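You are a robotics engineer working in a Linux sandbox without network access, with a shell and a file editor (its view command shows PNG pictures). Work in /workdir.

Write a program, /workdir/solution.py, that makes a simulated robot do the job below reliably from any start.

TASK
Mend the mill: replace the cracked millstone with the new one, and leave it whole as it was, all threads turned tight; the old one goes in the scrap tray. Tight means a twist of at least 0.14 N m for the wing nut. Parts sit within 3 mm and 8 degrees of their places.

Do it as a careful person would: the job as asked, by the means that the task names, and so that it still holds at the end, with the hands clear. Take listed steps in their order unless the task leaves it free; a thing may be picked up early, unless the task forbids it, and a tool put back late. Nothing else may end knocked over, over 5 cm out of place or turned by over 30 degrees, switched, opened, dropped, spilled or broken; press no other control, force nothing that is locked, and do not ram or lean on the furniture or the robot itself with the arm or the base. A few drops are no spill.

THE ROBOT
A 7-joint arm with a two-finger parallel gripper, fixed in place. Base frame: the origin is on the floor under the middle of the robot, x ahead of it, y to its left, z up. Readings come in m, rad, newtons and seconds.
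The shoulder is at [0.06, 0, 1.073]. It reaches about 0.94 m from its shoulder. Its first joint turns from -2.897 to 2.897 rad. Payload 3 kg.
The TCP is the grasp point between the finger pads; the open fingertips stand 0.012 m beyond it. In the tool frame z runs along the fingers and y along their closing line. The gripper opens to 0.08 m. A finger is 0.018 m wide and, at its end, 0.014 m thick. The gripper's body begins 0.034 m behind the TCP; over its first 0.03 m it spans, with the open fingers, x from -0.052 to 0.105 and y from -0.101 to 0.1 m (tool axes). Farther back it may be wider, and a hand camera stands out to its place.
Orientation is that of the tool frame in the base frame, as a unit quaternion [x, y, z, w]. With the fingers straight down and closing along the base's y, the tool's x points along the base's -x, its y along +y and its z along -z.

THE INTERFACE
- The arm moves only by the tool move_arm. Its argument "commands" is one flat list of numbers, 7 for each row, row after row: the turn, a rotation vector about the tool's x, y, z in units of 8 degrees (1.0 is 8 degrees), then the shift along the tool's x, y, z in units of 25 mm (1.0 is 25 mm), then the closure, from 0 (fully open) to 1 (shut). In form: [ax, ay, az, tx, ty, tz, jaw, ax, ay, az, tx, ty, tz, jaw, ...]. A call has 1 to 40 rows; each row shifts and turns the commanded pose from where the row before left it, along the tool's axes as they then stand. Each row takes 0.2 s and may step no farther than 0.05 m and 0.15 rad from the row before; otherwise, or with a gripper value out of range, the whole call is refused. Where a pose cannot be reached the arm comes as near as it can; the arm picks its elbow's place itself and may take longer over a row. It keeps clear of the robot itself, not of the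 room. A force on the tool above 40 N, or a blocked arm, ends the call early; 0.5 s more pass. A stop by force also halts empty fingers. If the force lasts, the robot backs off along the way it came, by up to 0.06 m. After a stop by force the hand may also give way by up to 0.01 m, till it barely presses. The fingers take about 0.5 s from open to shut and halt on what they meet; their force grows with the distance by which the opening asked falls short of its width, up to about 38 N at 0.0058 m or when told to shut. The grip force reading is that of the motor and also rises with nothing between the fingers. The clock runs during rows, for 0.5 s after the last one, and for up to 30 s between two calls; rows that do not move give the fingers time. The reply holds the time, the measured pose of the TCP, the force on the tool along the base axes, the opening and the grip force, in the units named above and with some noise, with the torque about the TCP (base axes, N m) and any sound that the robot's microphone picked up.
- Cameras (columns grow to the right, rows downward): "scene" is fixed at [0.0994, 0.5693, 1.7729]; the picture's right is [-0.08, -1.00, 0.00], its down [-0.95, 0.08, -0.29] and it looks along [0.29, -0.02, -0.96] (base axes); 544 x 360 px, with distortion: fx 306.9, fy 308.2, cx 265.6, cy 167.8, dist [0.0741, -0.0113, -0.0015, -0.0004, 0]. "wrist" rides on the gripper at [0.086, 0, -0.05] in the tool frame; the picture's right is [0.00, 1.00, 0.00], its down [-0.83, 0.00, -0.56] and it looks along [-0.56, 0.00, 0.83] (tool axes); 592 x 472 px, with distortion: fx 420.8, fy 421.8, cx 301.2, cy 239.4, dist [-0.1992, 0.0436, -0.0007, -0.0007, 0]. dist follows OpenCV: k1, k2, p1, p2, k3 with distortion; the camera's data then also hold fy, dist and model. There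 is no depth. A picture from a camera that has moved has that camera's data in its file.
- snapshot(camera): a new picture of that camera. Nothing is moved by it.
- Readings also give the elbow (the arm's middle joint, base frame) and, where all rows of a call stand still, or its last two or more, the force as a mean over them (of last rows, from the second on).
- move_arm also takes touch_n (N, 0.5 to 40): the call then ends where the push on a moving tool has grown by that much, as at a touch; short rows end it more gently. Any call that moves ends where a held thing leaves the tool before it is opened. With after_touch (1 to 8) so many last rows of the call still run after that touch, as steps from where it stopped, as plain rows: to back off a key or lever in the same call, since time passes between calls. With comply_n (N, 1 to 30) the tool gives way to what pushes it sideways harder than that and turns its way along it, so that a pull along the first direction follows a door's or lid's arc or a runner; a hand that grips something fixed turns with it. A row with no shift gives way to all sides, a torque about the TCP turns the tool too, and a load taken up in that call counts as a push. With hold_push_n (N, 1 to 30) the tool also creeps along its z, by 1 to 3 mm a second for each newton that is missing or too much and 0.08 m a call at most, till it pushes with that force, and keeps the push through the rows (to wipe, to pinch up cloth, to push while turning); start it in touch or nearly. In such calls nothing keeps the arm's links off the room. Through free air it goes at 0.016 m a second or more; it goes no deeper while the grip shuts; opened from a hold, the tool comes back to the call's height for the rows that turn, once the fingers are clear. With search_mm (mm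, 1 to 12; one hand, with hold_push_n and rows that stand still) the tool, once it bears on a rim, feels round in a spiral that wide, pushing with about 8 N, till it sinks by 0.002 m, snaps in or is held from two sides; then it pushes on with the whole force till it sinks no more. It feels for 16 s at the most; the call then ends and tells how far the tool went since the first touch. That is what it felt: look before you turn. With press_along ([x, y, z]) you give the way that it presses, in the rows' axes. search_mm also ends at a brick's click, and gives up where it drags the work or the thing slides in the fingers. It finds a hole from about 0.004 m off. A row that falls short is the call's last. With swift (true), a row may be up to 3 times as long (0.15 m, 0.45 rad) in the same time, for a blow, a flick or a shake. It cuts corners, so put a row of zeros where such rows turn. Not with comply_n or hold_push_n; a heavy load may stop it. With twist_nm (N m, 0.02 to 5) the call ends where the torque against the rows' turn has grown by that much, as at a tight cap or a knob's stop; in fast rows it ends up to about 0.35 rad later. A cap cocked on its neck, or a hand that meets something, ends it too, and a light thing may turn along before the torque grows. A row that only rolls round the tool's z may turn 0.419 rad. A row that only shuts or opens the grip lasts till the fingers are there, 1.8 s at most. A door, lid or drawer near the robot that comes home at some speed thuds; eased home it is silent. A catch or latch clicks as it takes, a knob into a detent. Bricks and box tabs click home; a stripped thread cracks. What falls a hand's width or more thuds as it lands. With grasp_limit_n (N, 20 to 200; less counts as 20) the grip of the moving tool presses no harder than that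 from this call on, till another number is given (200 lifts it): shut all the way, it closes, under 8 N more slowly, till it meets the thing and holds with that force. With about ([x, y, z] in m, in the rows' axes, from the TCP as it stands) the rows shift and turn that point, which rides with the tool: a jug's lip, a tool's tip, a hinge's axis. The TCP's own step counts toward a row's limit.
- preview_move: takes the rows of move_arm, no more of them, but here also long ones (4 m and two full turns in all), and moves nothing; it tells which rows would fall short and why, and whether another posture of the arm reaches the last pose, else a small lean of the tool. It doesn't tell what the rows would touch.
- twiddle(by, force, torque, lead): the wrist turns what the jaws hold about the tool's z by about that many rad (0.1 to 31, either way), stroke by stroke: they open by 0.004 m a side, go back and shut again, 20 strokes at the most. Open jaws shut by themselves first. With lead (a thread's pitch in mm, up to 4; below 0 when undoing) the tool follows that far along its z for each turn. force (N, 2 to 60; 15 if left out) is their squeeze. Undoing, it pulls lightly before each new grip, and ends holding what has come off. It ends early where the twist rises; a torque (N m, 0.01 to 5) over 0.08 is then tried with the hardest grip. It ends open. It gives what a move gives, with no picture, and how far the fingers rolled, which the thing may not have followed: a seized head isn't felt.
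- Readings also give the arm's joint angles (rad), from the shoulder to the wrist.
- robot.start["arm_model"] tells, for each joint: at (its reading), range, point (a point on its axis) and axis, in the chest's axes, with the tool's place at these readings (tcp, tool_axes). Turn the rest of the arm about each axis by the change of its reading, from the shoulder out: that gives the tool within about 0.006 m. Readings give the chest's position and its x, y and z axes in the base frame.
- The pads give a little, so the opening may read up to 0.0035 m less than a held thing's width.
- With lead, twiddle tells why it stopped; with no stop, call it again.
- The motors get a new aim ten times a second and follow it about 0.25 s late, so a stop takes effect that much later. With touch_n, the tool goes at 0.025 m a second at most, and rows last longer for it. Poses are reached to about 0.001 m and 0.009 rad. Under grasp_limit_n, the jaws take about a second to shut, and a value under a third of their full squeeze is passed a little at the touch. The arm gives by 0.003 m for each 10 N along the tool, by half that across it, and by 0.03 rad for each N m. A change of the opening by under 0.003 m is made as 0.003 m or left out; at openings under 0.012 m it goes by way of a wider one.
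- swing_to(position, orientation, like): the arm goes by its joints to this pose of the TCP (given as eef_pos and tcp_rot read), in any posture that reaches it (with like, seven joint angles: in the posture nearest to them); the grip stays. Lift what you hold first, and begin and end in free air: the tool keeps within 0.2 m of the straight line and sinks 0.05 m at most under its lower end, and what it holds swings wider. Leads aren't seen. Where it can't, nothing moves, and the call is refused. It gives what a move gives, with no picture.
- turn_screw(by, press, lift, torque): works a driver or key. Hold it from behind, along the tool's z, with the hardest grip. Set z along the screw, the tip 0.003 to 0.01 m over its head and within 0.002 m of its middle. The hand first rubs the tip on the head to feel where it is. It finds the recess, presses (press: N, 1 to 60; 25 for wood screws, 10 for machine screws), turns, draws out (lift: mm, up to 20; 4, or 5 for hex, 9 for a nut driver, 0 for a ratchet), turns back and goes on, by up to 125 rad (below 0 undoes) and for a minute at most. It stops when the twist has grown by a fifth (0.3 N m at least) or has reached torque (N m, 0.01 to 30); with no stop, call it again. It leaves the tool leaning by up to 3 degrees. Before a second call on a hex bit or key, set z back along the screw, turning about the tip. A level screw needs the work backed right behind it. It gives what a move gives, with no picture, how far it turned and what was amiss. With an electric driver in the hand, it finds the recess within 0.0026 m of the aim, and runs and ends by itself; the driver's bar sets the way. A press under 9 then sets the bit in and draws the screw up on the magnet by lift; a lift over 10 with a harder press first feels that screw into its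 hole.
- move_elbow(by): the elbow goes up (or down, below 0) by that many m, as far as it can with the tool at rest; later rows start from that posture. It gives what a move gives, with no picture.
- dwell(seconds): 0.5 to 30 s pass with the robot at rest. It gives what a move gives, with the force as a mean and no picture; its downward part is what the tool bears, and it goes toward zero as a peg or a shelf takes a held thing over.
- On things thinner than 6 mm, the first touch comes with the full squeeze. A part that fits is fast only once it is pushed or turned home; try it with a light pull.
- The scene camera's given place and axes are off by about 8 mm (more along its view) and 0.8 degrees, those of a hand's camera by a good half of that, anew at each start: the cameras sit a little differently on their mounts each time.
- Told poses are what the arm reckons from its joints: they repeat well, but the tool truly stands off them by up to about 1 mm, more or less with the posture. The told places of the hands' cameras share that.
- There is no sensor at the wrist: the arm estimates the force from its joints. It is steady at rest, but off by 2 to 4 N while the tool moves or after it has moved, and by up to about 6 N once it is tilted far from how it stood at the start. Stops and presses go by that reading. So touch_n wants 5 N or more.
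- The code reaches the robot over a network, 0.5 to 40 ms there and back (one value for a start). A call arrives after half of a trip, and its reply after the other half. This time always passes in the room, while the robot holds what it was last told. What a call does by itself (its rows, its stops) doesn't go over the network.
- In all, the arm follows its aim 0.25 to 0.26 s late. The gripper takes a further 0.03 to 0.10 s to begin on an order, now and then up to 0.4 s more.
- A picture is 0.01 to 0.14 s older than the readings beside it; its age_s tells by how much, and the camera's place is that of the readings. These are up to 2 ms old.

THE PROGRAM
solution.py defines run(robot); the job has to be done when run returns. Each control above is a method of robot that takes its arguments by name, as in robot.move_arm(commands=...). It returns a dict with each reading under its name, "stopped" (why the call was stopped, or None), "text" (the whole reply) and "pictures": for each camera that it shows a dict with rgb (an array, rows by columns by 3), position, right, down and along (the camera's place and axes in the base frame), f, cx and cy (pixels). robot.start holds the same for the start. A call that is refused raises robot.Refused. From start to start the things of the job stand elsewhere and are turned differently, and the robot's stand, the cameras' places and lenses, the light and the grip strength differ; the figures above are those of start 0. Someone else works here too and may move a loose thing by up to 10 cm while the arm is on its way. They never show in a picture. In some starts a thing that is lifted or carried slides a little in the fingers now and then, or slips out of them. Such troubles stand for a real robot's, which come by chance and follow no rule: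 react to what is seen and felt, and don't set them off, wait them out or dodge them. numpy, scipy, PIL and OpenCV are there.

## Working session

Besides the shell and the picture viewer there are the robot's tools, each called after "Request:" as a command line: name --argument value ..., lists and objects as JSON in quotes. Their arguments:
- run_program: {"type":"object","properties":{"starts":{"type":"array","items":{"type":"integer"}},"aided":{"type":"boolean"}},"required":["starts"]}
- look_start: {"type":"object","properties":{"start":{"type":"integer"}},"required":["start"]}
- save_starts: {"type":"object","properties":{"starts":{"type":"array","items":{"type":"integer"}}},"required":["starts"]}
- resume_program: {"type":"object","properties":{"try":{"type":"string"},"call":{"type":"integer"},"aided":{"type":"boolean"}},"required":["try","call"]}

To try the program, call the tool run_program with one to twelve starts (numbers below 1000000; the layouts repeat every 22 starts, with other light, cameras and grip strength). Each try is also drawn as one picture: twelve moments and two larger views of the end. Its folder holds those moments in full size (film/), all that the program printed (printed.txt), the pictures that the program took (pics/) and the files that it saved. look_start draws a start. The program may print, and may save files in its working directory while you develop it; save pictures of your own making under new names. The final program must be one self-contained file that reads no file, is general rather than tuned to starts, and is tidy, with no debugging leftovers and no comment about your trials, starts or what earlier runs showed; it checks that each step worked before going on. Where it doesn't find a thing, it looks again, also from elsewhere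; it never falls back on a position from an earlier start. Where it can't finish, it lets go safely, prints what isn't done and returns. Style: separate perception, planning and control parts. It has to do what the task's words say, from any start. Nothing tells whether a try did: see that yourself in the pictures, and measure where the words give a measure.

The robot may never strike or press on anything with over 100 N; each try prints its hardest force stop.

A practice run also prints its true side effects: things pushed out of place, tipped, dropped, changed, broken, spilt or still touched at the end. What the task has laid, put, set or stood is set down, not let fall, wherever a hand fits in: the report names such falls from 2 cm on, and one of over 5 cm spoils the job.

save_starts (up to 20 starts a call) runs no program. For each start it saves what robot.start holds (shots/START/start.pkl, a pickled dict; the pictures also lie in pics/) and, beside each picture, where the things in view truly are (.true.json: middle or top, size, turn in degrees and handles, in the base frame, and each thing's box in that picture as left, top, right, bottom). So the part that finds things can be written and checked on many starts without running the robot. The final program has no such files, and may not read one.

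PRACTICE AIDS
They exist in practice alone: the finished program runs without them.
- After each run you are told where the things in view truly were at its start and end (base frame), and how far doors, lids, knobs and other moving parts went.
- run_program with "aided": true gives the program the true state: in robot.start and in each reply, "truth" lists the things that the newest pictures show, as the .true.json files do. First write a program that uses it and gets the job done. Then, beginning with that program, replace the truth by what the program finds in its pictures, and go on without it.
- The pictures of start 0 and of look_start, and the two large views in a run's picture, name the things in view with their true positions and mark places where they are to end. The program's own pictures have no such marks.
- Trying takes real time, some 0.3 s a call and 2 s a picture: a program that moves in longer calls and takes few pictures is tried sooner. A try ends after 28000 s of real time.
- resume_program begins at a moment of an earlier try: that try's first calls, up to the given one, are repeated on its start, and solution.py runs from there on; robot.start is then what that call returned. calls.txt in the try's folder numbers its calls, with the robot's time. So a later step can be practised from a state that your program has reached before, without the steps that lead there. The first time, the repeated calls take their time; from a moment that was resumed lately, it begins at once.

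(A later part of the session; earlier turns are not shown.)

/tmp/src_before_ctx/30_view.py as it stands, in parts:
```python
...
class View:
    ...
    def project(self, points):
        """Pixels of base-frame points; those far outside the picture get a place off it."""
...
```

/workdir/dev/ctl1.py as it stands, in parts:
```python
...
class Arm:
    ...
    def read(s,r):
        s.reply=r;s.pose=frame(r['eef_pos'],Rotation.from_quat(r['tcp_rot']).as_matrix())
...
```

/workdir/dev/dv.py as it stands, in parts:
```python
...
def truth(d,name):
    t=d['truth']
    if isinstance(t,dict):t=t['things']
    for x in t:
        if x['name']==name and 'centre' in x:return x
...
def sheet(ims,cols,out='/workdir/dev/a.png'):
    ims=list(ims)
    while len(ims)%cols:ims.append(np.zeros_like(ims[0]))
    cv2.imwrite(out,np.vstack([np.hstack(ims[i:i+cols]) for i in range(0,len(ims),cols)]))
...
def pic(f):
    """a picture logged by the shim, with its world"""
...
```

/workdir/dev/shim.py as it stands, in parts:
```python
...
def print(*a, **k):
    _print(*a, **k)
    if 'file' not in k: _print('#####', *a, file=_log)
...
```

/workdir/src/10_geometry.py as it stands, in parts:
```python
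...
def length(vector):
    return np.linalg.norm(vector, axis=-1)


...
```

```bash
cd /workdir; cat src/40_kinematics.py src/45_planner.py src/50_arm.py
```

```text
# ---------------------------------------------------------------- planning

class Kinematics:
    """The arm's model; it works on many postures at once."""

    SWIVELS = np.arange(-1.6, 1.7, 0.4)

    def __init__(self, start):
        model = start['arm_model']
        chest = frame(start['chest position'], np.transpose(start['chest axes']))
        self.zero = np.array(model['at'])
        self.low, self.high = np.transpose(model['range'])
        self.low[3:6], self.high[4] = (0.5, -2.1, 0.1), 2.1     # keeps the elbow up and the wrist from flipping
        self.points = carry(chest, model['point'])
        self.axes = (model['axis'] / length(model['axis'])[:, None]) @ chest[:3, :3].T
        self.tool = chest @ frame(model['tcp'], np.transpose(model['tool_axes']))

    def forward(self, joints):
        """Tool poses, and a point on each joint's axis with its direction."""
        pose, step = np.tile(np.eye(4), (2, len(joints), 1, 1))
        points, axes = [], []
        for point, axis, angles in zip(self.points, self.axes, (joints - self.zero).T):
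            points.append(pose[:, :3, :3] @ point + pose[:, :3, 3])
            axes.append(pose[:, :3, :3] @ axis)
            step[:, :3, :3] = turn(np.outer(angles, axis))
            step[:, :3, 3] = point - step[:, :3, :3] @ point
            pose = pose @ step
        return pose @ self.tool, np.stack(points, 1), np.stack(axes, 1)

    def solve(self, poses, joints, rounds):
        """Postures near joints that reach the poses, the third joint held, and their room to the limits."""
        for _ in range(rounds):
            tools, points, axes = self.forward(joints)
            errors = np.hstack([poses[:, :3, 3] - tools[:, :3, 3],
                                0.3 * turn_vector(poses[:, :3, :3] @ tools[:, :3, :3].swapaxes(1, 2))])
            rates = np.concatenate([np.cross(axes, tools[:, None, :3, 3] - points), 0.3 * axes], 2)
            rates[:, 2] = 0
            steps = np.linalg.solve(rates @ rates.swapaxes(1, 2) + 2e-4 * np.eye(7), rates @ errors[..., None])[..., 0]
            joints = joints + steps * 0.4 / np.abs(steps).max(1, keepdims=True).clip(0.4)
        middle = (self.low + self.high) / 2
        joints = middle + wrap(joints - middle)
        room = np.minimum(joints - self.low, self.high - joints).min(1)
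        return joints, np.where(length(errors) < 0.001, room, -1)

    def postures(self, stages):
        """For each series of nearby poses (stage, series), its easiest postures and the strain in them."""
        stages = np.repeat(stages, len(self.SWIVELS), 1)
        swivels = np.resize(self.SWIVELS, stages.shape[1])
        azimuths, across = bearing(stages[0, :, :3, 3]), stages[0, :, :3, 1]
        rolls = azimuths - np.arctan2(across[:, 1], across[:, 0]) + np.pi / 2
        seeds = np.column_stack(np.broadcast_arrays(azimuths - 0.7 * swivels, 0.3, swivels, 1.9, 0, 1, rolls))
        postures, rooms = [], []
        for stage in stages:
            joints, room = self.solve(stage, postures[-1] if postures else seeds, 8 if postures else 16)
            steady = np.abs(joints - postures[-1]).max(1) < 1.5 if postures else True
            postures.append(joints)
            rooms.append(np.where(steady, room, -1))
        room = np.min(rooms, 0)
        strain = np.where(room > 0.03, 0.05 / room.clip(0.03, 0.5) + 0.3 * swivels ** 2, np.inf)
        best = strain.reshape(-1, len(self.SWIVELS)).argmin(1) + np.arange(0, len(strain), len(self.SWIVELS))
        return np.array(postures)[:, best], strain[best]


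def above(pose):
    """The pose from which the hand goes straight down to work at this one."""
    return shifted(pose, UP * np.clip(TABLE + 0.19 - pose[2, 3], 0, 0.08))


def overhead(pose, height=0.25):
    """The pose raised above the mill's top, and drawn in to where the arm reaches at that height."""
    position = pose[:3, 3]
    inward = -heading(bearing(position)) * max(0, apart(position, SHOULDER) - 0.76)
    return shifted(pose, inward + UP * max(0, TABLE + height - position[2]))


def setting_lean(grip):
    """The hand's lean for setting down a part, as upright as the table lets it be; and the part's tilt then."""
    level = np.arctan2(grip[0, 2], -grip[2, 2]) if abs(grip[1, 2]) < 0.8 else 0
    for wanted in wrap(level + rad([0, 90, -90, 180])):
        lean = np.clip(wanted, *LEANS)
        if abs(lean - wanted) < rad(22):
            return lean, tilt_of(frame(axes=hand(0, lean)) @ grip)


class Planner:
    """Chooses grasps, places and postures that the arm reaches with ease and with room around the hand."""

    AMPLE = 0.04

    def __init__(self, start, world):
        self.world, self.arm = world, Kinematics(start)
        self.palm = palm_shape().skin(0.01)
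        self.eye = carry(invert(tool_pose(start)), start['pictures']['wrist']['position'])
        self.ground = None
        self.chance = np.random.default_rng(0)      # lets a second attempt differ from the first

    def clearance(self, joints, opening, bodies):
        """For each posture, the least distance of the hand and the forearm from the bodies."""
        tools, pivots, _ = self.arm.forward(joints)
        skin = np.vstack([self.palm, finger_shape(opening).skin(0.006)])
        points = skin @ tools[:, :3, :3].swapaxes(1, 2) + tools[:, None, :3, 3]
        forearm = np.stack([pivots[:, 4], 0.7 * pivots[:, 4] + 0.3 * pivots[:, 3]])
        room = np.minimum(self.AMPLE, forearm[..., 2].min(0) - TABLE - 0.075)
        for shape, pose in bodies:
            local, corners = carry(invert(pose), points), shape.corners()
            near = np.all((local > corners.min(0) - self.AMPLE) & (local < corners.max(0) + self.AMPLE), -1)
            np.minimum.at(room, np.nonzero(near)[0], shape.distance(local[near]))
            room = np.minimum(room, shape.distance(carry(invert(pose), forearm)).min(0) - 0.08)
        return room

    def costs(self, works, opening, part=None, on_spindle=False, later=(), margin=0.001):
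        """How awkward it is to handle a part at each of these tool poses; endless where it can't be done.

        later holds further lists of poses, which the arm has to reach from these without a new posture.
        """
        bodies = self.world.bodies(part, *([self.world.mill, *self.world.mounted()] if on_spindle else []))
        postures, costs = self.arm.postures([[*map(overhead, works)], [*map(above, works)], works, *later])
        reached = np.isfinite(costs)
        if reached.any():
            room = np.min([self.clearance(joints[reached], opening, bodies) for joints in postures], 0)
            costs[reached] += np.where(room > margin, 0.003 / room.clip(margin), np.inf)
        return costs

    @staticmethod
    def cheapest(options, costs, what):
        if not np.isfinite(costs).any():
            raise Setback(f'the hand cannot get at {what}')
        return options[int(np.argmin(costs))]

    def grasp(self, part, seat_yaw=None):
        """The best grasp of a standing part, or None; with seat_yaw it also has to serve for seating it at that yaw."""
        opening, mounted = part.grasps[0].opening, part in self.world.mounted()
        costs = self.costs([part.pose @ grasp.tool for grasp in part.grasps], opening, part, mounted)
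        if seat_yaw is not None:
            seat = self.world.on_spindle(part.seat, seat_yaw)
            costs += self.costs([seat @ grasp.tool for grasp in part.grasps], opening, part, True).clip(None, 3)
        if np.isfinite(costs).any() and (mounted or tilt_of(part.pose) < rad(7)):
            return part.grasps[np.argmin(costs + [grasp.cost for grasp in part.grasps])]

    def rescue(self, part):
        """A grasp by which a part that has fallen or is hard to get at can be set down most upright, or None.

        Where the hand has no room to close squarely on it, the fingers take it aside, or askew so that it turns.
        """
        grasps, costs = [], []
        for pinch, skew, aside in itertools.product(part.pinches, rad([0, -18, 18, -36, 36]), (0, -0.005, 0.005)):
            closing, point = (part.pose @ pinch.tool)[:3, [1, 3]].T
            awkward = 2 * abs(closing[2]) + 12 * abs(skew) + 300 * abs(aside)
            if abs(closing[2]) > 0.5 or awkward > min(costs, default=np.inf):
                continue
            works, lowest = [], self.world.floor(point, part, 0.01) + 0.015
            for side, lean in itertools.product((0, np.pi), np.linspace(*LEANS, 12)):
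                axes = hand(np.arctan2(-closing[0], closing[1]) + side + skew, lean)
                work = frame(point + axes @ [aside, 0, -0.004], axes)
                works.append(shifted(work, max(0, lowest - work[2, 3]) * UP))
            tilts = np.array([setting_lean(invert(work) @ part.pose)[1] for work in works])
            grasps += [pinch._replace(tool=invert(part.pose) @ work) for work in works]
            costs += list(self.costs(works, pinch.opening) + 2 * tilts + awkward)
        if np.isfinite(costs).any():
            return grasps[np.argmin(costs + self.chance.uniform(0, 0.3, len(costs)))]

    def cranking(self, angle):
        """A grasp of the mounted crank's knob that serves for turning it by this angle."""
        crank = self.world.crank
        pinch = crank.pinches[1]
        knob = carry(crank.pose, pinch.tool[:3, 3] + 0.006 * UP)
        works = [frame(knob, hand(yaw, lean)) for yaw in rad(np.arange(0, 360, 20)) for lean in rad([-25, 0, 25, 40])]
        later = [turned(work, angle * UP, self.world.mill.position) for work in works]
        work = self.cheapest(works, self.costs(works, pinch.opening, crank, later=[later]), 'the crank')
        return pinch._replace(tool=invert(crank.pose) @ work)

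    def viewpoint(self, part):
        """A pose from which the camera has a close and free view of a part, with room around the open hand."""
        choices = list(itertools.product((0.11, 0.16, 0.21), rad([25, 45, 5]), rad(np.arange(0, 360, 30))))
        poses = [overhead(frame(part.middle + height * UP, hand(yaw, lean)), 0) for height, lean, yaw in choices]
        costs = self.costs(poses, OPEN, margin=0.015) + [20 * height + abs(lean - rad(25)) for height, lean, _ in choices]
        points = carry(part.pose, part.shape.corners())
        for shape, pose in self.world.bodies(part):
            back = invert(pose)
            costs += [5 * shape.hides(carry(back, points), carry(back @ tool, self.eye), 0.001).mean() for tool in poses]
        return self.cheapest(poses, costs + self.chance.uniform(0, 0.3, len(costs)), f'the {part.name}')

    def seating(self, part, yaw, offsets):
        """The yaws at which to try the held part on its seat: these offsets from yaw, or from one like it."""
        yaws = yaw + np.arange(0, 2 * np.pi - 1e-6, part.symmetry)
        first, *later = [[self.world.on_spindle(part.seat, each + offset) @ invert(self.world.grip) for each in yaws]
                         for offset in offsets]
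        costs = self.costs(first, part.grasps[0].opening, part, True, later)
        return self.cheapest(yaws, costs + (part is not self.world.new) * (yaws != yaw), 'the spindle') + offsets

    def parking(self, part, tool, opening):
        """A pose for the held part on bare table, near the mill and well away from all other things."""
        world = self.world
        points, room = self.ground.points[::6, ::6].reshape(-1, 3), self.ground.room[::6, ::6].ravel()
        for thing in world.standing():
            if thing in world.parts and thing not in world.mounted():
                room = np.minimum(room, apart(points, thing.middle) - 0.05)
        merit = 3 * room.clip(None, 0.11) - apart(points, world.mill.position)
        merit -= 10 * (room < 0.06) + 3 * (np.abs(apart(points, SHOULDER) - 0.56) - 0.12).clip(0)
        places, costs, lean = [], [], setting_lean(world.grip)[0]
        for index in np.argsort(-merit)[:8]:
            for angle in rad(np.arange(-180, 180, 30)):
                yaw = yaw_of(tool) + bearing(points[index]) - bearing(tool[:3, 3]) + angle
                place = frame(axes=hand(yaw, lean)) @ world.grip
                places.append(part.resting(shifted(place, points[index] - carry(place, part.spot)), TABLE))
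                costs.append(0.05 * abs(angle) - merit[index])
        costs += self.costs([place @ invert(world.grip) for place in places], opening, part)
        return self.cheapest(places, costs, 'a free place on the table')

    def in_tray(self, part, opening, yaws=rad(np.arange(0, 360, 10))):
        """A pose for the held part in the middle of the tray, tipped so that the palm clears the rim."""
        places = []
        for yaw in yaws:
            place = upright(self.world.tray.position, yaw)
            across = (place @ invert(self.world.grip))[:3, 1]
            places.append(part.resting(turned(place, -rad(10) * across, place[:3, 3]), TABLE + 0.004))
        costs = self.costs([place @ invert(self.world.grip) for place in places], opening, part)
        return self.cheapest(places, costs, 'the scrap tray')

    def route(self, pose, joints, work, later, stride):
        """The way to work: the pose to which the tool rises, then poses and postures at most stride (rad) apart."""
        routes = []
        for height in (0.25, 0.29, 0.33):
            first, last = overhead(pose, height), overhead(work, height)
            postures, strain = self.arm.postures([[stage] for stage in (last, above(work), work, *later)])
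            if not np.isfinite(strain[0]):
                continue
            start, goal = self.arm.solve(first[None], joints[None], 8)[0][0], postures[0, 0]
            stops = np.linspace(start, goal, int(np.abs(goal - start).max() / stride) + 2)
            lifted, room = self.arm.solve(np.array([overhead(tool, height) for tool in self.arm.forward(stops)[0]]), stops, 8)
            stops[1:-1] = np.where(room[:, None] > 0, lifted, stops)[1:-1]
            way = np.vstack([np.linspace(*leg, 6) for leg in zip(stops, stops[1:])])
            poses = [*self.arm.forward(stops)[0][1:-1], last]
            routes.append((self.clearance(way, OPEN, self.world.bodies()).min(), first, list(zip(poses, stops[1:]))))
            if routes[-1][0] > 0.025:
                break
        if not routes:
            raise Setback('the arm does not reach that far')
        return max(routes, key=lambda route: route[0])[1:]

    def sweep(self, centre):
        """Poses from which the hand camera sees the table, outward from the bearing centre."""
        return [frame(SHOULDER + 0.42 * heading(azimuth) + (TABLE + 0.46) * UP, hand(azimuth + np.pi, rad(4)))
                for azimuth in centre + rad([0, -35, 35, -70, 70])]

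    def round_the_mill(self, position):
        """Poses from which views of the mill tell how the camera sits on the hand."""
        return [overhead(frame(position, hand(bearing(position) + rad(yaw), rad(lean))), 0.26)
                for yaw, lean in ((290, 45), (310, 0), (220, 0), (130, 0), (60, 45))]

    def lookouts(self, point):
        """Poses from which to search for something that was last known to be at or over a point."""
        yaws = bearing(point) + rad(self.chance.uniform([250, 75], [330, 150]))
        return [overhead(frame(point, hand(yaw, rad(20))), 0.3) for yaw in yaws] + self.sweep(bearing(point))


# ---------------------------------------------------------------- control

class Arm:
    """Moves the tool through poses given in the base frame, and holds the latest readings.

    aim is the pose that the robot was last told to hold; its rows count from there.
    """

    def __init__(self, robot):
        self.robot = robot
        self.opening = OPEN
        self._read(robot.start, tool_pose(robot.start))

    def _read(self, reply, aim):
        self.pose, self.joints = tool_pose(reply), np.array(reply['joint angles'])
        self.gap, self.twist = reply['finger_gap'], reply['moment'][2]
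        self.stopped = reply.get('stopped')
        self.aim = self.pose if self.stopped else aim

    def reckon(self, slack):
        """With nothing pushing on the hand, count the next rows from its pose if that is over slack off the aim."""
        error = pose_error(self.pose, self.aim)
        if length(error[:3]) > slack or length(error[3:]) > 0.012:
            self.aim = self.pose

    def _rows(self, start, goal, stride, roll):
        """Even steps from one pose to another; roll limits a step that only turns about the tool's z."""
        vector, shift = turn_vector(start[:3, :3].T @ goal[:3, :3]), goal[:3, 3] - start[:3, 3]
        limit = roll if length(vector[:2]) < 1e-6 and length(shift) < 0.001 else min(roll, 0.12)
        count = int(max(length(shift) / stride, length(vector) / limit)) + 1
        return [[*vector / count / rad(8), *shift @ start[:3, :3] @ turn(vector * row / count) / count / 0.025,
                 1 - self.opening / OPEN] for row in range(count)]

    def move(self, *poses, stride=0.025, roll=0.12, **options):
        """Go through the poses; tells whether nothing stopped the tool."""
        rows = [row for leg in zip([self.aim, *poses], poses) for row in self._rows(*leg, stride, roll)]
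        for first in range(0, len(rows), 40):
            self._read(self.robot.move_arm(commands=np.ravel(rows[first:first + 40]).tolist(), **options), poses[-1])
            if self.stopped:
                break
        return not self.stopped

    def grip(self, opening):
        self.opening = opening
        self._read(self.robot.move_arm(commands=[0.0] * 6 + [1 - opening / OPEN]), self.aim)

    def seek_hole(self):
        """Bear down lightly and feel round in a spiral till the held part sinks, as far as it will."""
        reply = self.robot.move_arm(commands=([0.0] * 6 + [1.0]) * 10, hold_push_n=6, search_mm=2.5,
                                    press_along=(-UP @ self.pose[:3, :3]).tolist())
        self._read(reply, tool_pose(reply))

    def swing(self, pose, posture):
        """Go to a pose by the joints; tells whether the robot found a way."""
        orientation = Rotation.from_matrix(pose[:3, :3]).as_quat().tolist()
        try:
            reply = self.robot.swing_to(position=pose[:3, 3].tolist(), orientation=orientation, like=posture.tolist())
        except self.robot.Refused:
            return False
        self._read(reply, pose)
        return True
```

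```bash
cd /workdir; cat src/60_handler.py src/65_nut.py
```

```text
class Handler:
    """Finds, takes, carries and sets down the parts, and checks each of these as it goes."""

    TOUCH = 10      # N

    def __init__(self, robot):
        self.world = World()
        self.arm = Arm(robot)
        self.eyes = Eyes(robot, self.world)
        self.planner = Planner(robot.start, self.world)
        self.grasp = None

    def look(self):
        return self.eyes.look(self.arm.gap)

    def check_hold(self):
        part = self.world.held
        if part and (self.arm.gap < 0.002 or 'left the tool' in (self.arm.stopped or '')):
            self.release()
            part.seen = False
            raise Setback(f'the {part.name} slipped out of the fingers')

    def check_arrival(self, pose):
        self.arm.reckon(0.002)
        self.check_hold()
        if self.arm.stopped or length(pose[:3, 3] - self.arm.pose[:3, 3]) > 0.008:
            raise Setback(f'the hand did not get where it should: {self.arm.stopped}')

    def move(self, *poses, **options):
        """Move through free air."""
        self.arm.move(*poses, **options)
        self.check_arrival(poses[-1])

    def feel(self, *poses, stride=0.004):
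        """Move slowly, and stop at a touch; tells whether the way was free."""
        free = self.arm.move(*poses, stride=stride, roll=0.06, touch_n=self.TOUCH)
        self.check_hold()
        return free

    def hover(self, pose):
        """Feel the way to a pose in free air, and make up for what the hand then stands off it."""
        self.feel(pose)
        self.arm.reckon(0.0009)
        self.feel(pose)

    def withdraw(self, pose):
        """Move away toward a pose, as far as the arm gets."""
        self.arm.move(pose)
        self.check_arrival(self.arm.pose)

    def swing(self, pose, posture):
        """Go by the joints to a posture; tells whether the robot found a way."""
        if not self.arm.swing(pose, posture):
            return False
        self.check_arrival(pose)
        return True

    def travel(self, work, later=()):
        """Go over all things to the pose above work, in a posture that also serves the later poses."""
        for stride in (1.0, 0.3):
            first, swings = self.planner.route(self.arm.pose, self.arm.joints, work, later, stride)
            if first[2, 3] > self.arm.pose[2, 3] + 0.005:
                self.move(above(self.arm.pose), first)
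            if all(self.swing(*each) for each in swings):
                break
        else:
            raise Setback('the arm finds no way there')
        if self.arm.pose[2, 3] > work[2, 3] + 0.005:
            self.move(above(work))

    def confirm(self, thing, view=None):
        """See that a thing is where it should be, and refine its pose."""
        if not self.eyes.follow(view or self.look(), thing):
            thing.seen = False
            raise Setback(f'the {thing.name} is not where it was')

    def find(self, thing):
        """Search for a thing that has gone missing, from one place after another."""
        last = thing.pose
        for lookout in [] if thing.seen else self.planner.lookouts(thing.position):
            self.travel(lookout)
            if self.eyes.search(self.look(), thing) and self.inspect(thing):
                return
            thing.pose = last
        if not thing.seen:
            raise Setback(f'the {thing.name} is nowhere to be seen')

    def inspect(self, thing):
        """Check from close by how a loose part lies that was seen from afar; tells whether it is there."""
        if thing in self.world.parts and thing not in self.world.mounted():
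            viewpoint = self.planner.viewpoint(thing)
            thing.seen = False
            self.arm.grip(OPEN)
            self.travel(viewpoint)
            self.move(viewpoint)
            self.eyes.pick_out([self.look()], thing)
        return thing.seen

    def reach(self, part, grasp):
        """Bring the open fingers around a part."""
        self.grasp = grasp
        self.travel(part.pose @ grasp.tool)
        self.arm.grip(grasp.opening)
        self.confirm(part)
        self.move(above(part.pose @ grasp.tool))
        self.feel(part.pose @ grasp.tool)
        self.confirm(part)
        self.hover(part.pose @ grasp.tool)
        if length((part.pose @ grasp.tool - self.arm.pose)[:3, 3]) > 0.0025:
            part.seen = False
            raise Setback(f'something keeps the fingers off the {part.name}')

    def close(self, part):
        """Shut the fingers on a part, which they centre between them."""
        self.arm.grip(0)
        if abs(self.arm.gap - self.grasp.width) > 0.005:
            self.arm.grip(self.grasp.opening)
            part.seen = False
            raise Setback(f'the fingers missed the {part.name}')
        self.world.held, self.world.grip = part, invert(self.arm.pose) @ part.pose
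        self.world.grip[1, 3] = invert(self.grasp.tool)[1, 3]

    def holding(self, pose):
        """The tool's pose that brings the held part to this one."""
        return pose @ invert(self.world.grip)

    def release(self, opening=None):
        part, self.world.held = self.world.held, None
        part.pose = self.arm.pose @ self.world.grip
        self.arm.grip(opening or self.grasp.opening)

    def draw_off(self, part):
        """If the held part is on the spindle, level it and lift it clear."""
        world = self.world
        for _ in range(6):
            part.pose = self.arm.pose @ world.grip
            if apart(part.position, world.mill.position) > 0.008 or world.height(part) > SPINDLE_TIP + 0.006:
                return
            self.feel(*[self.holding(world.on_spindle(height, yaw_of(part.pose)))
                        for height in (world.height(part), SPINDLE_TIP + 0.009)])
        raise Setback(f'the {part.name} sticks on the spindle')

    def fetch(self, part):
        """Take a part that has fallen or is hard to get at, and set it on a free place, more upright than it lay."""
        grasp = self.planner.rescue(part)
        if not grasp:
            part.seen = False
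            raise Setback(f'the hand cannot get at the {part.name}')
        self.reach(part, grasp)
        self.close(part)
        if not self.eyes.measure_grip(self.look(), self.grasp):
            self.release()
            part.seen = False
            raise Setback(f'the {part.name} has turned between the fingers')
        self.park()

    def take(self, part, seat_yaw=None):
        """Get a part into the hand and free of the mill, wherever it is."""
        self.find(part)
        for _ in range(4):
            grasp = self.planner.grasp(part, seat_yaw)
            if grasp:
                self.reach(part, grasp)
                self.close(part)
                return self.draw_off(part)
            self.fetch(part)
        raise Setback(f'the {part.name} does not stay upright')

    def lower(self, part, place, opening=None):
        """Set the held part down at a place below the hand, let go, and see where it has come to rest."""
        self.move(above(self.holding(place)))
        for _ in range(3):
            if self.feel(self.holding(shifted(place, -0.002 * UP))):
                break
        if self.arm.pose[2, 3] > self.holding(place)[2, 3] + 0.025:
            self.planner.ground.block(place[:3, 3])
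            raise Setback(f'the {part.name} meets something above its place')
        self.release(opening)
        self.withdraw(above(self.arm.pose))
        part.pose = upright([*part.position[:2], self.world.floor(part.position, part)], yaw_of(part.pose))
        part.seen = tilt_of(place) < rad(45) and self.eyes.follow(self.look(), part)
        self.find(part)

    def park(self):
        """Set what the hand holds down on a free place of the table."""
        part = self.world.held
        self.draw_off(part)
        place = self.planner.parking(part, self.arm.pose, self.grasp.opening)
        work, middle = self.holding(place), carry(place, part.spot)
        self.travel(work)
        view = self.look()
        if not self.eyes.is_bare(view, [*middle[:2], TABLE]):
            self.planner.ground.block(middle)
            raise Setback('something lies on the place that was free')
        self.eyes.measure_grip(view, self.grasp)
        self.lower(part, part.resting(work @ self.world.grip, TABLE))

    def check_grip(self, view=None):
        """See how the held part sits in the fingers, and that it is still good for fitting; returns its height."""
        self.check_hold()
        seen = self.eyes.measure_grip(view or self.look(), self.grasp)
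        slip = pose_error(self.world.grip, invert(self.grasp.tool))
        if not seen or length(slip[:3]) > 0.012 or abs(slip[4]) > rad(14):
            raise Setback(f'the {self.world.held.name} has shifted between the fingers')
        return self.world.height(self.world.held)

    def thread(self, part, height, yaws, bearer):
        """Lower the held part down the spindle to a height, in line with the thing that is to bear it.

        Where it rides on its key the next yaw is tried; where else it is caught, the hand feels round for the way.
        """
        world = self.world
        self.find(world.mill)
        works = [self.holding(world.on_spindle(height, yaw)) for yaw in yaws]
        self.travel(works[0], works[1:])
        view = self.look()
        self.check_grip(view)
        self.confirm(world.mill, view)
        if bearer is not world.mill:
            self.eyes.follow(view, bearer)
        centre, start, rides = (bearer.position - world.mill.position) * [1, 1, 0], SPINDLE_TIP + 0.004, 0
        for _ in range(3 + 2 * len(yaws)):
            foot = shifted(self.holding(world.on_spindle(0, yaws[rides % len(yaws)])), centre)
            self.hover(shifted(foot, start * UP))
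            self.feel(shifted(foot, (height - 0.001) * UP))
            over = self.check_grip() - height
            if over > (KEY if rides < len(yaws) - 1 else SEATED):
                self.arm.seek_hole()
                over = self.check_grip() - height
            if over < SEATED:
                return
            start, rides = height + over + 0.006, rides + (over < KEY)
            self.feel(shifted(self.arm.aim, 0.006 * UP))
        raise Setback(f'the {part.name} did not go down the spindle')


class Wrench:
    """Turns the wing nut on the spindle by half-turn strokes of the wrist."""

    TIGHT = 0.7     # N m; well over what the task asks and the reading's noise
    STUCK = 1.3     # N m; more would drag the mill round

    def __init__(self, handler):
        self.handler, self.arm, self.world = handler, handler.arm, handler.world
        self.nut = handler.world.nut
        self.height, self.twists = None, []

    def angle(self, yaw):
        """A yaw of the hand, counted from the middle of the wrist's range."""
        return wrap(yaw - bearing(self.world.mill.position) - rad(228))

    def tool(self, height, angle):
        return self.world.on_spindle(height, angle - self.angle(0)) @ self.nut.grasps[0].tool

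    def reach(self):
        nut = self.nut
        self.handler.reach(nut, min(nut.grasps, key=lambda grasp: abs(self.angle(yaw_of(nut.pose @ grasp.tool)))))
        self.height = self.world.height(nut)

    def stroke(self, end, step, limit):
        """Grip the nut and turn it along its thread, step by step, till the hand is at the angle end.

        The steps get small as the nut begins to resist; it stops short, and tells so, at over limit (N m).
        """
        angle = self.angle(yaw_of(self.arm.aim))
        self.handler.move(self.tool(self.height, angle))
        self.twists.append(self.arm.twist)
        self.arm.grip(0)
        if abs(self.arm.gap - self.handler.grasp.width) > 0.005:
            self.give_up('the fingers missed the wing nut')
        resistance = 0
        while abs(end - angle) > rad(1):
            most = step if resistance < limit / 5 else step / 3
            change = np.clip(end - angle, -most, most)
            angle, self.height = angle + change, max(self.height + change * PITCH / (2 * np.pi), self.nut.seat)
            if not self.arm.move(self.tool(self.height, angle), roll=0.25) or self.arm.gap < 0.002:
                self.give_up('the fingers lost the wing nut')
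            self.nut.pose = self.arm.pose @ invert(self.handler.grasp.tool)
            resistance = -np.sign(change) * (self.arm.twist - np.median(self.twists))
            if resistance > limit:
                self.arm.grip(self.handler.grasp.opening)
                return False
            self.twists.append(self.arm.twist)
        return True

    def give_up(self, reason):
        self.arm.grip(self.handler.grasp.opening)
        self.nut.seen = False
        raise Setback(reason)

    def wind_back(self, end):
        """Open the fingers and turn the empty hand back to the angle end."""
        self.arm.grip(self.handler.grasp.opening)
        angles = np.linspace(self.angle(yaw_of(self.arm.aim)), end, 3)
        self.handler.move(*[self.tool(self.height, angle) for angle in angles], roll=0.3)

    def is_loose(self):
        """Whether the gripped nut follows a light pull."""
        aim, start = self.arm.aim, self.arm.pose
        self.arm.move(shifted(aim, 0.004 * UP), stride=0.002)
        rise = self.arm.pose[2, 3] - start[2, 3]
        self.arm.move(aim, stride=0.002)
        return rise > 0.0025

    def undo(self):
        """Unscrew the nut; it ends in the hand."""
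        self.reach()
        for _ in range(24):
            if not self.stroke(np.pi / 2, rad(45), self.STUCK):
                raise Setback('the wing nut does not turn')
            if self.height > THREAD_TOP - 0.002 and self.is_loose():
                self.handler.close(self.nut)
                self.world.crank.pose = drooping(self.world.crank.pose, CRANK_DROOP - tilt_of(self.world.crank.pose))
                return
            self.wind_back(-np.pi / 2)
        raise Setback('the wing nut does not come off')

    def start(self):
        """Set the held nut on the thread and let go of it."""
        yaw = yaw_of(self.tool(0, np.pi / 2) @ self.world.grip)
        self.handler.thread(self.nut, THREAD_TOP - 0.0005, [yaw], self.world.mill)
        self.handler.release()
        self.height = THREAD_TOP

    def run_down(self):
        """Screw the nut down till it is within a turn of its seat; the fingers are around it and end open."""
        while self.height > self.nut.seat + PITCH and self.stroke(-np.pi / 2, rad(12), self.TIGHT):
            self.wind_back(np.pi / 2)

    def tighten(self):
        """Screw the nut on till it resists; the fingers end open."""
        self.reach()
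        for _ in range(8):
            if not self.stroke(-np.pi / 2, rad(6), self.TIGHT):
                return
            self.wind_back(np.pi / 2)
        raise Setback('the wing nut turns on without getting tight')
```

```bash
cd /workdir; cat src/70_job.py; cat dev/dv.py dev/c56.py dev/c57.py dev/shim.py; ls runs | tail -20
```

```text
# ---------------------------------------------------------------- the job

class Job:
    """The steps of the repair; each can start over from whatever state a setback has left."""

    def __init__(self, robot):
        self.handler = Handler(robot)
        self.wrench = Wrench(self.handler)
        self.world, self.eyes, self.planner = self.handler.world, self.handler.eyes, self.handler.planner

    def steps(self):
        world = self.world
        return [('find the mill, the new stone and the tray', self.survey),
                ('take off the wing nut', lambda: self.take_off(world.nut)),
                ('take off the crank', lambda: self.take_off(world.crank)),
                ('take off the runner', lambda: self.take_off(world.runner)),
                ('put the cracked stone in the scrap tray', self.scrap),
                ('fit the new stone', lambda: self.fit(world.new, [0, -20, 20])),
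                ('fit the runner', lambda: self.fit(world.runner, [0])),
                ('fit the crank', lambda: self.fit(world.crank, [0])),
                ('screw on the wing nut', self.screw_on),
                ('turn the crank to where it stood', self.align_crank),
                ('turn the wing nut tight', self.tighten),
                ('draw the hand back', self.draw_back)]

    def view_from(self, pose):
        self.handler.travel(pose)
        return self.handler.look()

    def survey(self):
        world, whole, views = self.world, self.world.whole_mill(), []
        for thing in world.standing():
            thing.seen = False
        for pose in self.planner.sweep(self.eyes.scene_bearing()):
            views.append(self.view_from(pose))
            if len(views) >= 3 and self.eyes.pick_out(views, whole):
                break
        else:
            raise Setback('the mill is nowhere to be seen')
        self.eyes.calibrate([self.view_from(pose) for pose in self.planner.round_the_mill(whole.position)], whole)
        self.planner.ground = Ground(views, world.bodies())
        fitting, world.leaflet.pose = self.planner.ground.notch(world.leaflet.shape.corners()[:, 0].max())
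        world.leaflet.seen = fitting > 0.6
        for thing in (world.tray, world.new):
            if not self.eyes.pick_out(views, thing):
                thing.pose = shifted(world.mill.pose, -0.15 * heading(bearing(world.mill.position)))
            thing.seen &= tilt_of(thing.pose) < rad(7)      # how else it lies takes a closer look
            self.handler.find(thing)

    def take_off(self, part):
        world, handler = self.world, self.handler
        handler.find(part)
        if part in world.mounted():
            if part is world.nut:
                self.wrench.undo()
            else:
                handler.take(part)
            handler.park()
        self.attempt('clear the mill', self.clear_mill, 2)

    def clear_mill(self):
        """Move the parts that have fallen on or beside the mill to free places, as far as the hand gets at them."""
        world = self.world
        for part in (world.runner, world.crank, world.nut):
            if part not in world.mounted() and world.floor(part.middle, part, 0.04) > TABLE + 0.01:
                self.handler.find(part)
                if self.planner.rescue(part):
                    self.handler.fetch(part)

    def scrap(self):
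        world, handler, opening = self.world, self.handler, 0.068
        handler.find(world.old)
        if not world.scrapped():
            handler.take(world.old)
            handler.find(world.tray)
            handler.travel(handler.holding(self.planner.in_tray(world.old, opening)))
            view = handler.look()
            self.eyes.measure_grip(view, handler.grasp)
            handler.confirm(world.tray, view)
            handler.lower(world.old, self.planner.in_tray(world.old, opening, [yaw_of(world.old.pose)]), opening)
        if not world.scrapped():
            raise Setback('the cracked stone is not in the tray')
        self.attempt('clear the mill', self.clear_mill, 2)

    def fit(self, part, offsets):
        """Seat a part in line with the mill, trying these offsets (degrees) in turn till its key takes."""
        world, handler = self.world, self.handler
        yaw, bearer = yaw_of(world.mill.pose), world.runner if part is world.crank else world.mill
        yaw += wrap(yaw_of(bearer.pose) - yaw, bearer.symmetry)
        handler.take(part, None if part is world.new else yaw)
        handler.thread(part, part.seat, self.planner.seating(part, yaw, rad(offsets)), bearer)
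        if part is world.crank:
            handler.feel(handler.holding(world.on_spindle(part.seat, yaw + CRANK_LEAD)))
        handler.release()
        handler.withdraw(above(handler.arm.pose))
        handler.confirm(part)
        if world.height(part) > part.seat + 0.0045:
            raise Setback(f'the {part.name} is not on its seat')

    def screw_on(self):
        world, handler, nut = self.world, self.handler, self.world.nut
        handler.find(nut)
        if nut in world.mounted():
            self.wrench.reach()
        else:
            handler.take(nut)
            self.wrench.start()
        self.wrench.run_down()
        handler.withdraw(above(handler.arm.pose))
        handler.confirm(nut)
        if world.height(nut) > nut.seat + 0.004:
            raise Setback('the wing nut has not gone down its thread')
        world.crank.pose = world.on_spindle(world.crank.seat, yaw_of(world.mill.pose))

    def align_crank(self):
        world, handler, crank = self.world, self.handler, self.world.crank
        handler.find(crank)
        handler.reach(crank, self.planner.cranking(CRANK_LEAD))
        for _ in range(3):
            angle = wrap(yaw_of(world.mill.pose) + rad(2) - yaw_of(crank.pose))
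            if abs(angle) < rad(2):
                break
            handler.close(crank)
            handler.feel(turned(handler.arm.aim, angle * UP, world.mill.position))
            handler.release()
            handler.confirm(crank)
        handler.withdraw(above(handler.arm.pose))

    def tighten(self):
        world, handler, nut = self.world, self.handler, self.world.nut
        handler.find(nut)
        self.wrench.tighten()
        handler.withdraw(above(handler.arm.pose))
        handler.confirm(nut)
        if world.height(nut) > nut.seat + 0.002:
            raise Setback('the wing nut is not down on the crank')

    def draw_back(self):
        self.handler.travel(self.planner.sweep(self.eyes.scene_bearing())[0])

    def attempt(self, name, step, times=16):
        """Carry out a step, starting over after each setback; tells whether it worked."""
        for _ in range(times):
            try:
                if self.world.held:
                    self.handler.park()
                step()
                return True
            except (Setback, self.handler.arm.robot.Refused) as setback:
                print(f'{name}: {setback}')
        return False


def run(robot):
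    job = Job(robot)
    steps = job.steps()
    for number, (name, step) in enumerate(steps):
        if not job.attempt(name, step):
            job.attempt(*steps[-1])
            print('Not done:', '; '.join(name for name, _ in steps[number:]))
            return
    print('The mill is mended.')
import pickle,glob,sys,time,os
_src=''.join(open(f).read() for f in sorted(glob.glob('/workdir/src/*.py')))
exec(compile(_src,'src','exec'))
np.set_printoptions(precision=4,suppress=True,linewidth=170)
def truth(d,name):
    t=d['truth']
    if isinstance(t,dict):t=t['things']
    for x in t:
        if x['name']==name and 'centre' in x:return x
def mount_of(s):
    st=pickle.load(open(f'/workdir/shots/{s}/start.pkl','rb'));p=st['pictures']['wrist']
    tool=frame(st['eef_pos'],Rotation.from_quat(st['tcp_rot']).as_matrix())
    m=Mount(invert(tool)@camera_pose(p));m.chroma=commonest_chroma(p['rgb']);return m
def load(f,m):
    d=pickle.load(open(f,'rb'));v=View(d,m,m.chroma,d['gap']);v.d=d;v.name=f[-28:];return v
def overlay(v,bodies,scale=2,crop=None,gam=0.8,text=''):
    im=(255*(v.d['rgb'][:,:,::-1]/255.)**gam).astype(np.uint8)
    P=[]
    for i,(sh,T) in enumerate(bodies):
        m=v.edges(sh,T,bodies[i+1:]);P.append(v.project(carry(T,m[:,:3])))
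    x0=y0=0;sx=scale
    if crop:
        A=np.vstack(P) if sum(map(len,P)) else np.array([[0,0],[592,472.]]);c=(A.max(0)+A.min(0))/2;h=max((A.max(0)-A.min(0)).max()/2+12,20);sx=crop/2/h;x0,y0=c-h
        im=cv2.warpAffine(im,np.array([[sx,0,-sx*x0],[0,sx,-sx*y0]]),(crop,crop),flags=cv2.INTER_CUBIC)
    else:im=cv2.warpAffine(im,np.array([[sx,0,0],[0,sx,0.]]),(int(592*sx),int(472*sx)),flags=cv2.INTER_CUBIC)
    for k,p in enumerate(P):
        for x,y in p:cv2.circle(im,(int((x-x0)*sx*8),int((y-y0)*sx*8)),10,[(255,0,255),(0,255,0),(255,0,0),(0,0,255)][k%4],-1,cv2.LINE_AA,3)
    cv2.putText(im,getattr(v,'name','')+' '+text,(3,14),0,0.45,(0,255,255),1)
    return im
def sheet(ims,cols,out='/workdir/dev/a.png'):
    ims=list(ims)
    while len(ims)%cols:ims.append(np.zeros_like(ims[0]))
    cv2.imwrite(out,np.vstack([np.hstack(ims[i:i+cols]) for i in range(0,len(ims),cols)]))
def fitdims(make,dims,obs,free=None,spread=[.01]*3+[.1]*3,reaches=(6,5,4,3,3,2,2,2),sig=0.003,mounts=()):
    """obs: list of [views, pose, others(, spread)]; joint GN on dims + poses"""
    dims=dict(dims);free=free or list(dims);nd=len(free);d0=np.array([dims[k] for k in free]);g=[o[1] for o in obs]
    for reach in reaches:
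        sh=make(**dims);N=nd+6*len(obs)+6*len(mounts);H=np.zeros((N,N));b=np.zeros(N)
        H[:nd,:nd]=np.eye(nd)/sig**2;b[:nd]=(d0-[dims[k] for k in free])/sig**2
        for j,mm in enumerate(mounts):
            ms=nd+6*len(obs)+6*j+np.arange(6);pr=1/np.square([.005]*3+[.01]*3);H[ms,ms]+=pr;b[ms]-=pr*pose_error(mm.correction,np.eye(4))
        alts=[make(**{**dims,k:dims[k]+2e-6}) for k in free]
        for i,o in enumerate(obs):
            sl=np.r_[np.arange(nd),nd+6*i+np.arange(6)];pr=1/np.square(o[3] if len(o)>3 else spread)
            H[sl[nd:],sl[nd:]]+=pr;b[sl[nd:]]-=pr*pose_error(o[1],g[i])
            for v in o[0]:
                T=o[1];pts,off,slo,st=match_edges(v,sh,T,reach,o[2]);eye=carry(invert(T),v.eye)
                if len(pts)==0:continue
                loc=carry(invert(T),pts);J=[]
                from scipy.spatial import cKDTree
                for al in alts:
                    E=al.edges(eye)[:,:3];dd,ix=cKDTree(E).query(loc);dv=(E[ix]-loc)/2e-6;dv[dd>2e-5]=0
                    J.append((dv@T[:3,:3].T*slo).sum(1))
                J=J+[slo,np.cross(pts-T[:3,3],slo)];s2=sl
                if v.mount in mounts:
                    ax=v.told[:3,:3];J+=[-slo@ax,-np.cross(pts-v.eye,slo)@ax];s2=np.r_[sl,nd+6*len(obs)+6*list(mounts).index(v.mount)+np.arange(6)]
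                J=np.column_stack(J);W=J.T*edge_weights(off,st,reach)*2/reach**2
                H[np.ix_(s2,s2)]+=W@J;b[s2]+=W@off
        x=np.linalg.solve(H,b)
        for k,dx in zip(free,x):dims[k]+=dx
        for i,o in enumerate(obs):o[1]=nudged(o[1],x[nd+6*i:nd+6*i+6])
        for j,mm in enumerate(mounts):mm.correction=nudged(mm.correction,x[nd+6*len(obs)+6*j:][:6])
    sd=np.sqrt(np.diag(np.linalg.inv(H)))
    print(' '.join(f'{k}={dims[k]:.5f}({sd[i]*1e3:.2f})' for i,k in enumerate(free)))
    return dims
import json
def tr(s,name):
    fs=glob.glob(f'/workdir/shots/{s}/pics/*.true.json')+glob.glob(f'/workdir/shots/{(s+22)%44}/pics/*.true.json')
    for f in fs:
        for x in json.load(open(f))['things']:
            if x['name']==name:x.setdefault('centre',x.get('top'));return x
    return dict(centre=[0,0,0],yaw=0)
def pic(f):
    """a picture logged by the shim, with its world"""
    d=pickle.load(open(f,'rb'));d['rgb']=cv2.imdecode(d['rgb'],1);m=Mount(d['told']);m.correction=d['corr']
    d['chroma']=commonest_chroma(d['rgb']) if d['chroma'] is None else d['chroma'];v=View(d,m,d['chroma'],d['gap']);v.d=d;v.name=f[-22:]
    w=World()
    for t in (w.mill,w.tray,w.leaflet,*w.parts):
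        t.pose,t.seen=d['world'][t.name]
        if t.name==d['held']:w.held=t
    w.grip=d['grip'];v.world=w;return v
def eyes_of(v):
    e=Eyes.__new__(Eyes);e.world=v.world;e.mount=v.mount;e.table_chroma=v.d['chroma'];return e
def start_of(s):return pickle.load(open(f'/workdir/shots/{s}/start.pkl','rb'))
exec(open('/workdir/dev/dv.py').read())
ims=[]
for n in map(int,sys.argv[2:]):
    v=pic('runs/%s/%03d.pkl'%(sys.argv[1],n));nx=pic('runs/%s/%03d.pkl'%(sys.argv[1],n+1))
    t=truth(v.d,'mill crank');c=np.array(t['centre']);p=v.project(c);h=60*0.25/length(c-v.eye)*2.0
    im=(255*(v.d['rgb'][:,:,::-1]/255.)**0.8).astype(np.uint8);sx=400/2/h;x0,y0=p-h
    im=cv2.warpAffine(im,np.array([[sx,0,-sx*x0],[0,sx,-sx*y0]]),(400,400),flags=cv2.INTER_CUBIC)
    T=nx.world.crank.pose;m=v.edges(v.world.crank.shape,T)
    for x,y in v.project(carry(T,m[:,:3]))[::2]:cv2.circle(im,(int((x-x0)*sx*8),int((y-y0)*sx*8)),8,(255,0,255),-1,cv2.LINE_AA,3)
    cv2.putText(im,v.name[-14:],(3,14),0,0.45,(0,255,255),1);ims.append(im)
print(t)
sheet(ims,4)
exec(open('/workdir/dev/dv.py').read())
import multiprocessing as mp
def one(n):
    v=pic('runs/048_start56/%03d.pkl'%n);e=eyes_of(v);c=v.world.crank;c.seen=False;res=[];acc=e.accept
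    e.accept=lambda t,s:(res.append(s),acc(t,s))[1]
    t0=time.process_time();e.pick_out([v],c);s=res[-1];t=truth(v.d,'mill crank')
    return n,s,'%d q%.2f err %s yaw %.1f tilt %.1f t%.1f'%(n,s.quality,np.round((carry(s.pose,[.0415,0,.024])-t['centre'])*1e3,1),np.degrees(yaw_of(s.pose)),np.degrees(tilt_of(s.pose)),time.process_time()-t0)
if __name__=='__main__':
    P={}
    with mp.Pool(2) as p:
        for n,s,o in p.imap(one,[35,36,37,38,39,40,42,43,44,45,49,50,51,52,53,55,58,59,60,64]):print(o);P[n]=s.pose
    for n,m in ((45,46),(60,61)):
        pose=P[n]
        for k in (m,m+1):
            v=pic('runs/048_start56/%03d.pkl'%k);e=eyes_of(v);c=v.world.crank;c.pose=pose;res=[];acc=e.accept
            e.accept=lambda t,s:(res.append(s),acc(t,s))[1]
            e.follow(v,c);s=res[-1];pose=c.pose;t=truth(v.d,'mill crank')
            print('follow',k,'q%.2f'%s.quality,np.round((carry(s.pose,[.0415,0,.024])-t['centre'])*1e3,1),np.degrees([yaw_of(s.pose),tilt_of(s.pose)]))


# ================= dev shim
import pickle, time, builtins, traceback
_log = open('log.txt', 'w')
def L(*a):
    print(*a, file=_log); _log.flush()
def mm(v): return '[' + ' '.join('%.1f' % x for x in np.ravel(v) * 1000) + ']'
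def dg(v): return '[' + ' '.join('%.1f' % x for x in np.degrees(np.ravel(v))) + ']'
_print = builtins.print
def print(*a, **k):
    _print(*a, **k)
    if 'file' not in k: _print('#####', *a, file=_log)
class Spy:
    def __init__(s, robot):
        s.r = robot; s.start = robot.start; s.Refused = robot.Refused; s.n = 0; s.calls = 0; s.truth = None; s.t = 0; s.job = None
    def __getattr__(s, name):
        f = getattr(s.r, name)
        def call(**k):
            try: r = f(**k)
            except s.Refused as e:
                L('   refused', name, e, np.round(k.get('like', []), 2)); raise
            s.calls += 1
            if name == 'snapshot':
                d = dict(r['pictures'][k['camera']]); s.truth = d['truth'] = r.get('truth'); d['gap'] = s.job.handler.arm.gap
                d['corr'] = s.job.eyes.mount.correction; d['told'] = s.job.eyes.mount.told; d['chroma'] = s.job.eyes.table_chroma
                w = s.job.world; d['world'] = {t.name: (t.pose, t.seen) for t in (w.mill, w.tray, w.leaflet, *w.parts)}; d['held'] = w.held and w.held.name; d['grip'] = w.grip
                d['rgb'] = cv2.imencode('.png', d['rgb'])[1]
                pickle.dump(d, open('%03d.pkl' % s.n, 'wb')); L('c%d pic %03d' % (s.calls, s.n)); s.n += 1
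            else:
                s.t = r['time_s']; o = {a: b for a, b in k.items() if a not in ('commands', 'position', 'orientation', 'like')}
                L('c%d t%.1f %s%s%s p%s g%.1f F%s Mz%.2f %s %s %s' % (s.calls, s.t, name[:5], len(k.get('commands', [])) // 7 or '', o or '', mm(r['eef_pos']), r['finger_gap'] * 1e3,
                  np.round(r['wrist_force']).astype(int).tolist(), r['moment'][2], np.round(r['joint angles'], 2).tolist() if name == 'swing_to' else 'q3 %.2f q7 %.2f' % (r['joint angles'][2], r['joint angles'][6]), r['stopped'] or '', r.get('heard') or ''))
            return r
        return call
_NAMES = {'mill': 'seed mill foot', 'new stone': 'new millstone', 'cracked stone': 'cracked millstone', 'runner': 'runner stone', 'crank': 'mill crank', 'wing nut': 'wing nut', 'scrap tray': 'scrap tray'}
_MID = {'mill': [0, 0, .075], 'new stone': [0, 0, .01], 'cracked stone': [0, 0, .01], 'runner': [0, 0, .014], 'crank': [.0415, 0, .024], 'wing nut': [0, 0, .0122], 'scrap tray': [0, 0, .004]}
_run = run
RESUME = None
def EXPERIMENT(job): pass
def run(robot):
    spy = Spy(robot)
    if RESUME:
        spy.start = dict(spy.start); spy.start['pictures'] = {c: robot.snapshot(camera=c)['pictures'][c] for c in ('wrist', 'scene')}
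    acc = Eyes.accept
    def accept(self, thing, seen):
        ok = acc(self, thing, seen); tr = ''
        for x in (spy.truth or []):
            if x['name'] == _NAMES.get(thing.name):
                c = x.get('centre', x.get('top')); tr = 'ERR %s yaw %s truetilt %s' % (mm(carry(seen.pose, _MID[thing.name]) - c), dg(wrap(yaw_of(seen.pose) - rad(x['yaw']), thing.symmetry)), x.get('tilt'))
        g = ''
        if thing is self.world.held:
            e = pose_error(invert(spy.job.handler.arm.pose) @ seen.pose, invert(spy.job.handler.grasp.tool)); g = 'slip %s %s' % (mm(e[:3]), dg(e[3:]))
        L('      SEE %s q%.2f %s yaw%s tilt%s %s %s %s' % (thing.name, seen.quality, mm(seen.pose[:3, 3]), dg(yaw_of(seen.pose)), dg(tilt_of(seen.pose)), tr, g, '' if ok else 'REJECTED'))
        return ok
    Eyes.accept = accept
    att = Job.attempt
    def attempt(self, name, step, *a):
        L('=====', name); return att(self, name, step, *a)
    Job.attempt = attempt
    ini = Job.__init__
    def init(self, r):
        spy.job = self; ini(self, r)
    Job.__init__ = init
    if RESUME:
        stp = Job.steps
        def steps(self):
            import base64, zlib
            d = pickle.loads(zlib.decompress(base64.b64decode(RESUME))); w = self.world
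            self.eyes.mount.told = d['told']; self.eyes.mount.correction = d['corr']; self.eyes.table_chroma = d['chroma']
            for t in (w.mill, w.tray, w.leaflet, *w.parts):
                t.pose, t.seen = d['world'][t.name]
                if t.name in d['lost']: t.seen = False
            g = self.planner.ground = Ground([], []); g.room = d['room']
            w.grip = d.get('grip')
            self.handler.arm.opening = min(OPEN, self.handler.arm.gap)
            return EXPERIMENT(self) or stp(self)[d['step']:]
        Job.steps = steps
    try:
        _run(spy)
    except Exception:
        L(traceback.format_exc()); raise
039_start59
040_start51
041_start59
042_start51
043_start49
044_start50
044_start51
044_start52
044_start53
044_start54
044_start59
045_start49
046_start51
047_start51
048_start51
048_start53
048_start55
048_start56
048_start57
048_start58
```

```bash
cd /workdir; cat > dev/c58.py <<'EOF'
exec(open('/workdir/dev/dv.py').read())
ims=[]
for n in map(int,sys.argv[2:]):
    v=pic('runs/%s/%03d.pkl'%(sys.argv[1],n))
    t=truth(v.d,'mill crank');c=np.array(t['centre']);p=v.project(c);h=0.065*420/length(c-v.eye)
    im=(255*(v.d['rgb'][:,:,::-1]/255.)**0.8).astype(np.uint8);sx=520/2/h;x0,y0=p-h
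    im=cv2.warpAffine(im,np.array([[sx,0,-sx*x0],[0,sx,-sx*y0]]),(520,520),flags=cv2.INTER_CUBIC)
    cv2.putText(im,v.name[-14:],(3,14),0,0.45,(0,255,255),1);ims.append(im)
    print(n,t,np.round(v.eye,3))
sheet(ims,3)
EOF
python dev/c58.py 048_start56 36 38 43 45 49 53 58 60 64
```

```text
36 {'name': 'mill crank', 'centre': [0.729, 0.214, 0.753], 'size': [0.111, 0.029, 0.048], 'yaw': 5.0, 'tilt': 91, 'foot_top_z': [0.737, 0.77]} [0.714 0.174 0.951]
38 {'name': 'mill crank', 'centre': [0.729, 0.214, 0.753], 'size': [0.111, 0.029, 0.048], 'yaw': 5.0, 'tilt': 91, 'foot_top_z': [0.737, 0.77]} [0.714 0.28  0.947]
43 {'name': 'mill crank', 'centre': [0.729, 0.214, 0.753], 'size': [0.111, 0.029, 0.048], 'yaw': 5.0, 'tilt': 91, 'foot_top_z': [0.737, 0.77]} [0.741 0.183 0.946]
45 {'name': 'mill crank', 'centre': [0.729, 0.214, 0.753], 'size': [0.111, 0.029, 0.048], 'yaw': 5.0, 'tilt': 91, 'foot_top_z': [0.737, 0.77]} [0.775 0.207 0.98 ]
49 {'name': 'mill crank', 'centre': [0.729, 0.214, 0.753], 'size': [0.111, 0.029, 0.048], 'yaw': 5.0, 'tilt': 91, 'foot_top_z': [0.737, 0.77]} [0.715 0.175 0.946]
53 {'name': 'mill crank', 'centre': [0.729, 0.214, 0.753], 'size': [0.111, 0.029, 0.048], 'yaw': 5.0, 'tilt': 91, 'foot_top_z': [0.737, 0.77]} [0.702 0.274 0.945]
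58 {'name': 'mill crank', 'centre': [0.729, 0.214, 0.753], 'size': [0.111, 0.029, 0.048], 'yaw': 5.0, 'tilt': 91, 'foot_top_z': [0.737, 0.77]} [0.688 0.183 0.945]
60 {'name': 'mill crank', 'centre': [0.729, 0.214, 0.753], 'size': [0.111, 0.029, 0.048], 'yaw': 5.0, 'tilt': 91, 'foot_top_z': [0.737, 0.77]} [0.769 0.208 0.986]
64 {'name': 'mill crank', 'centre': [0.729, 0.214, 0.753], 'size': [0.111, 0.029, 0.048], 'yaw': 4.0, 'tilt': 91, 'foot_top_z': [0.737, 0.77]} [0.717 0.173 0.945]
```

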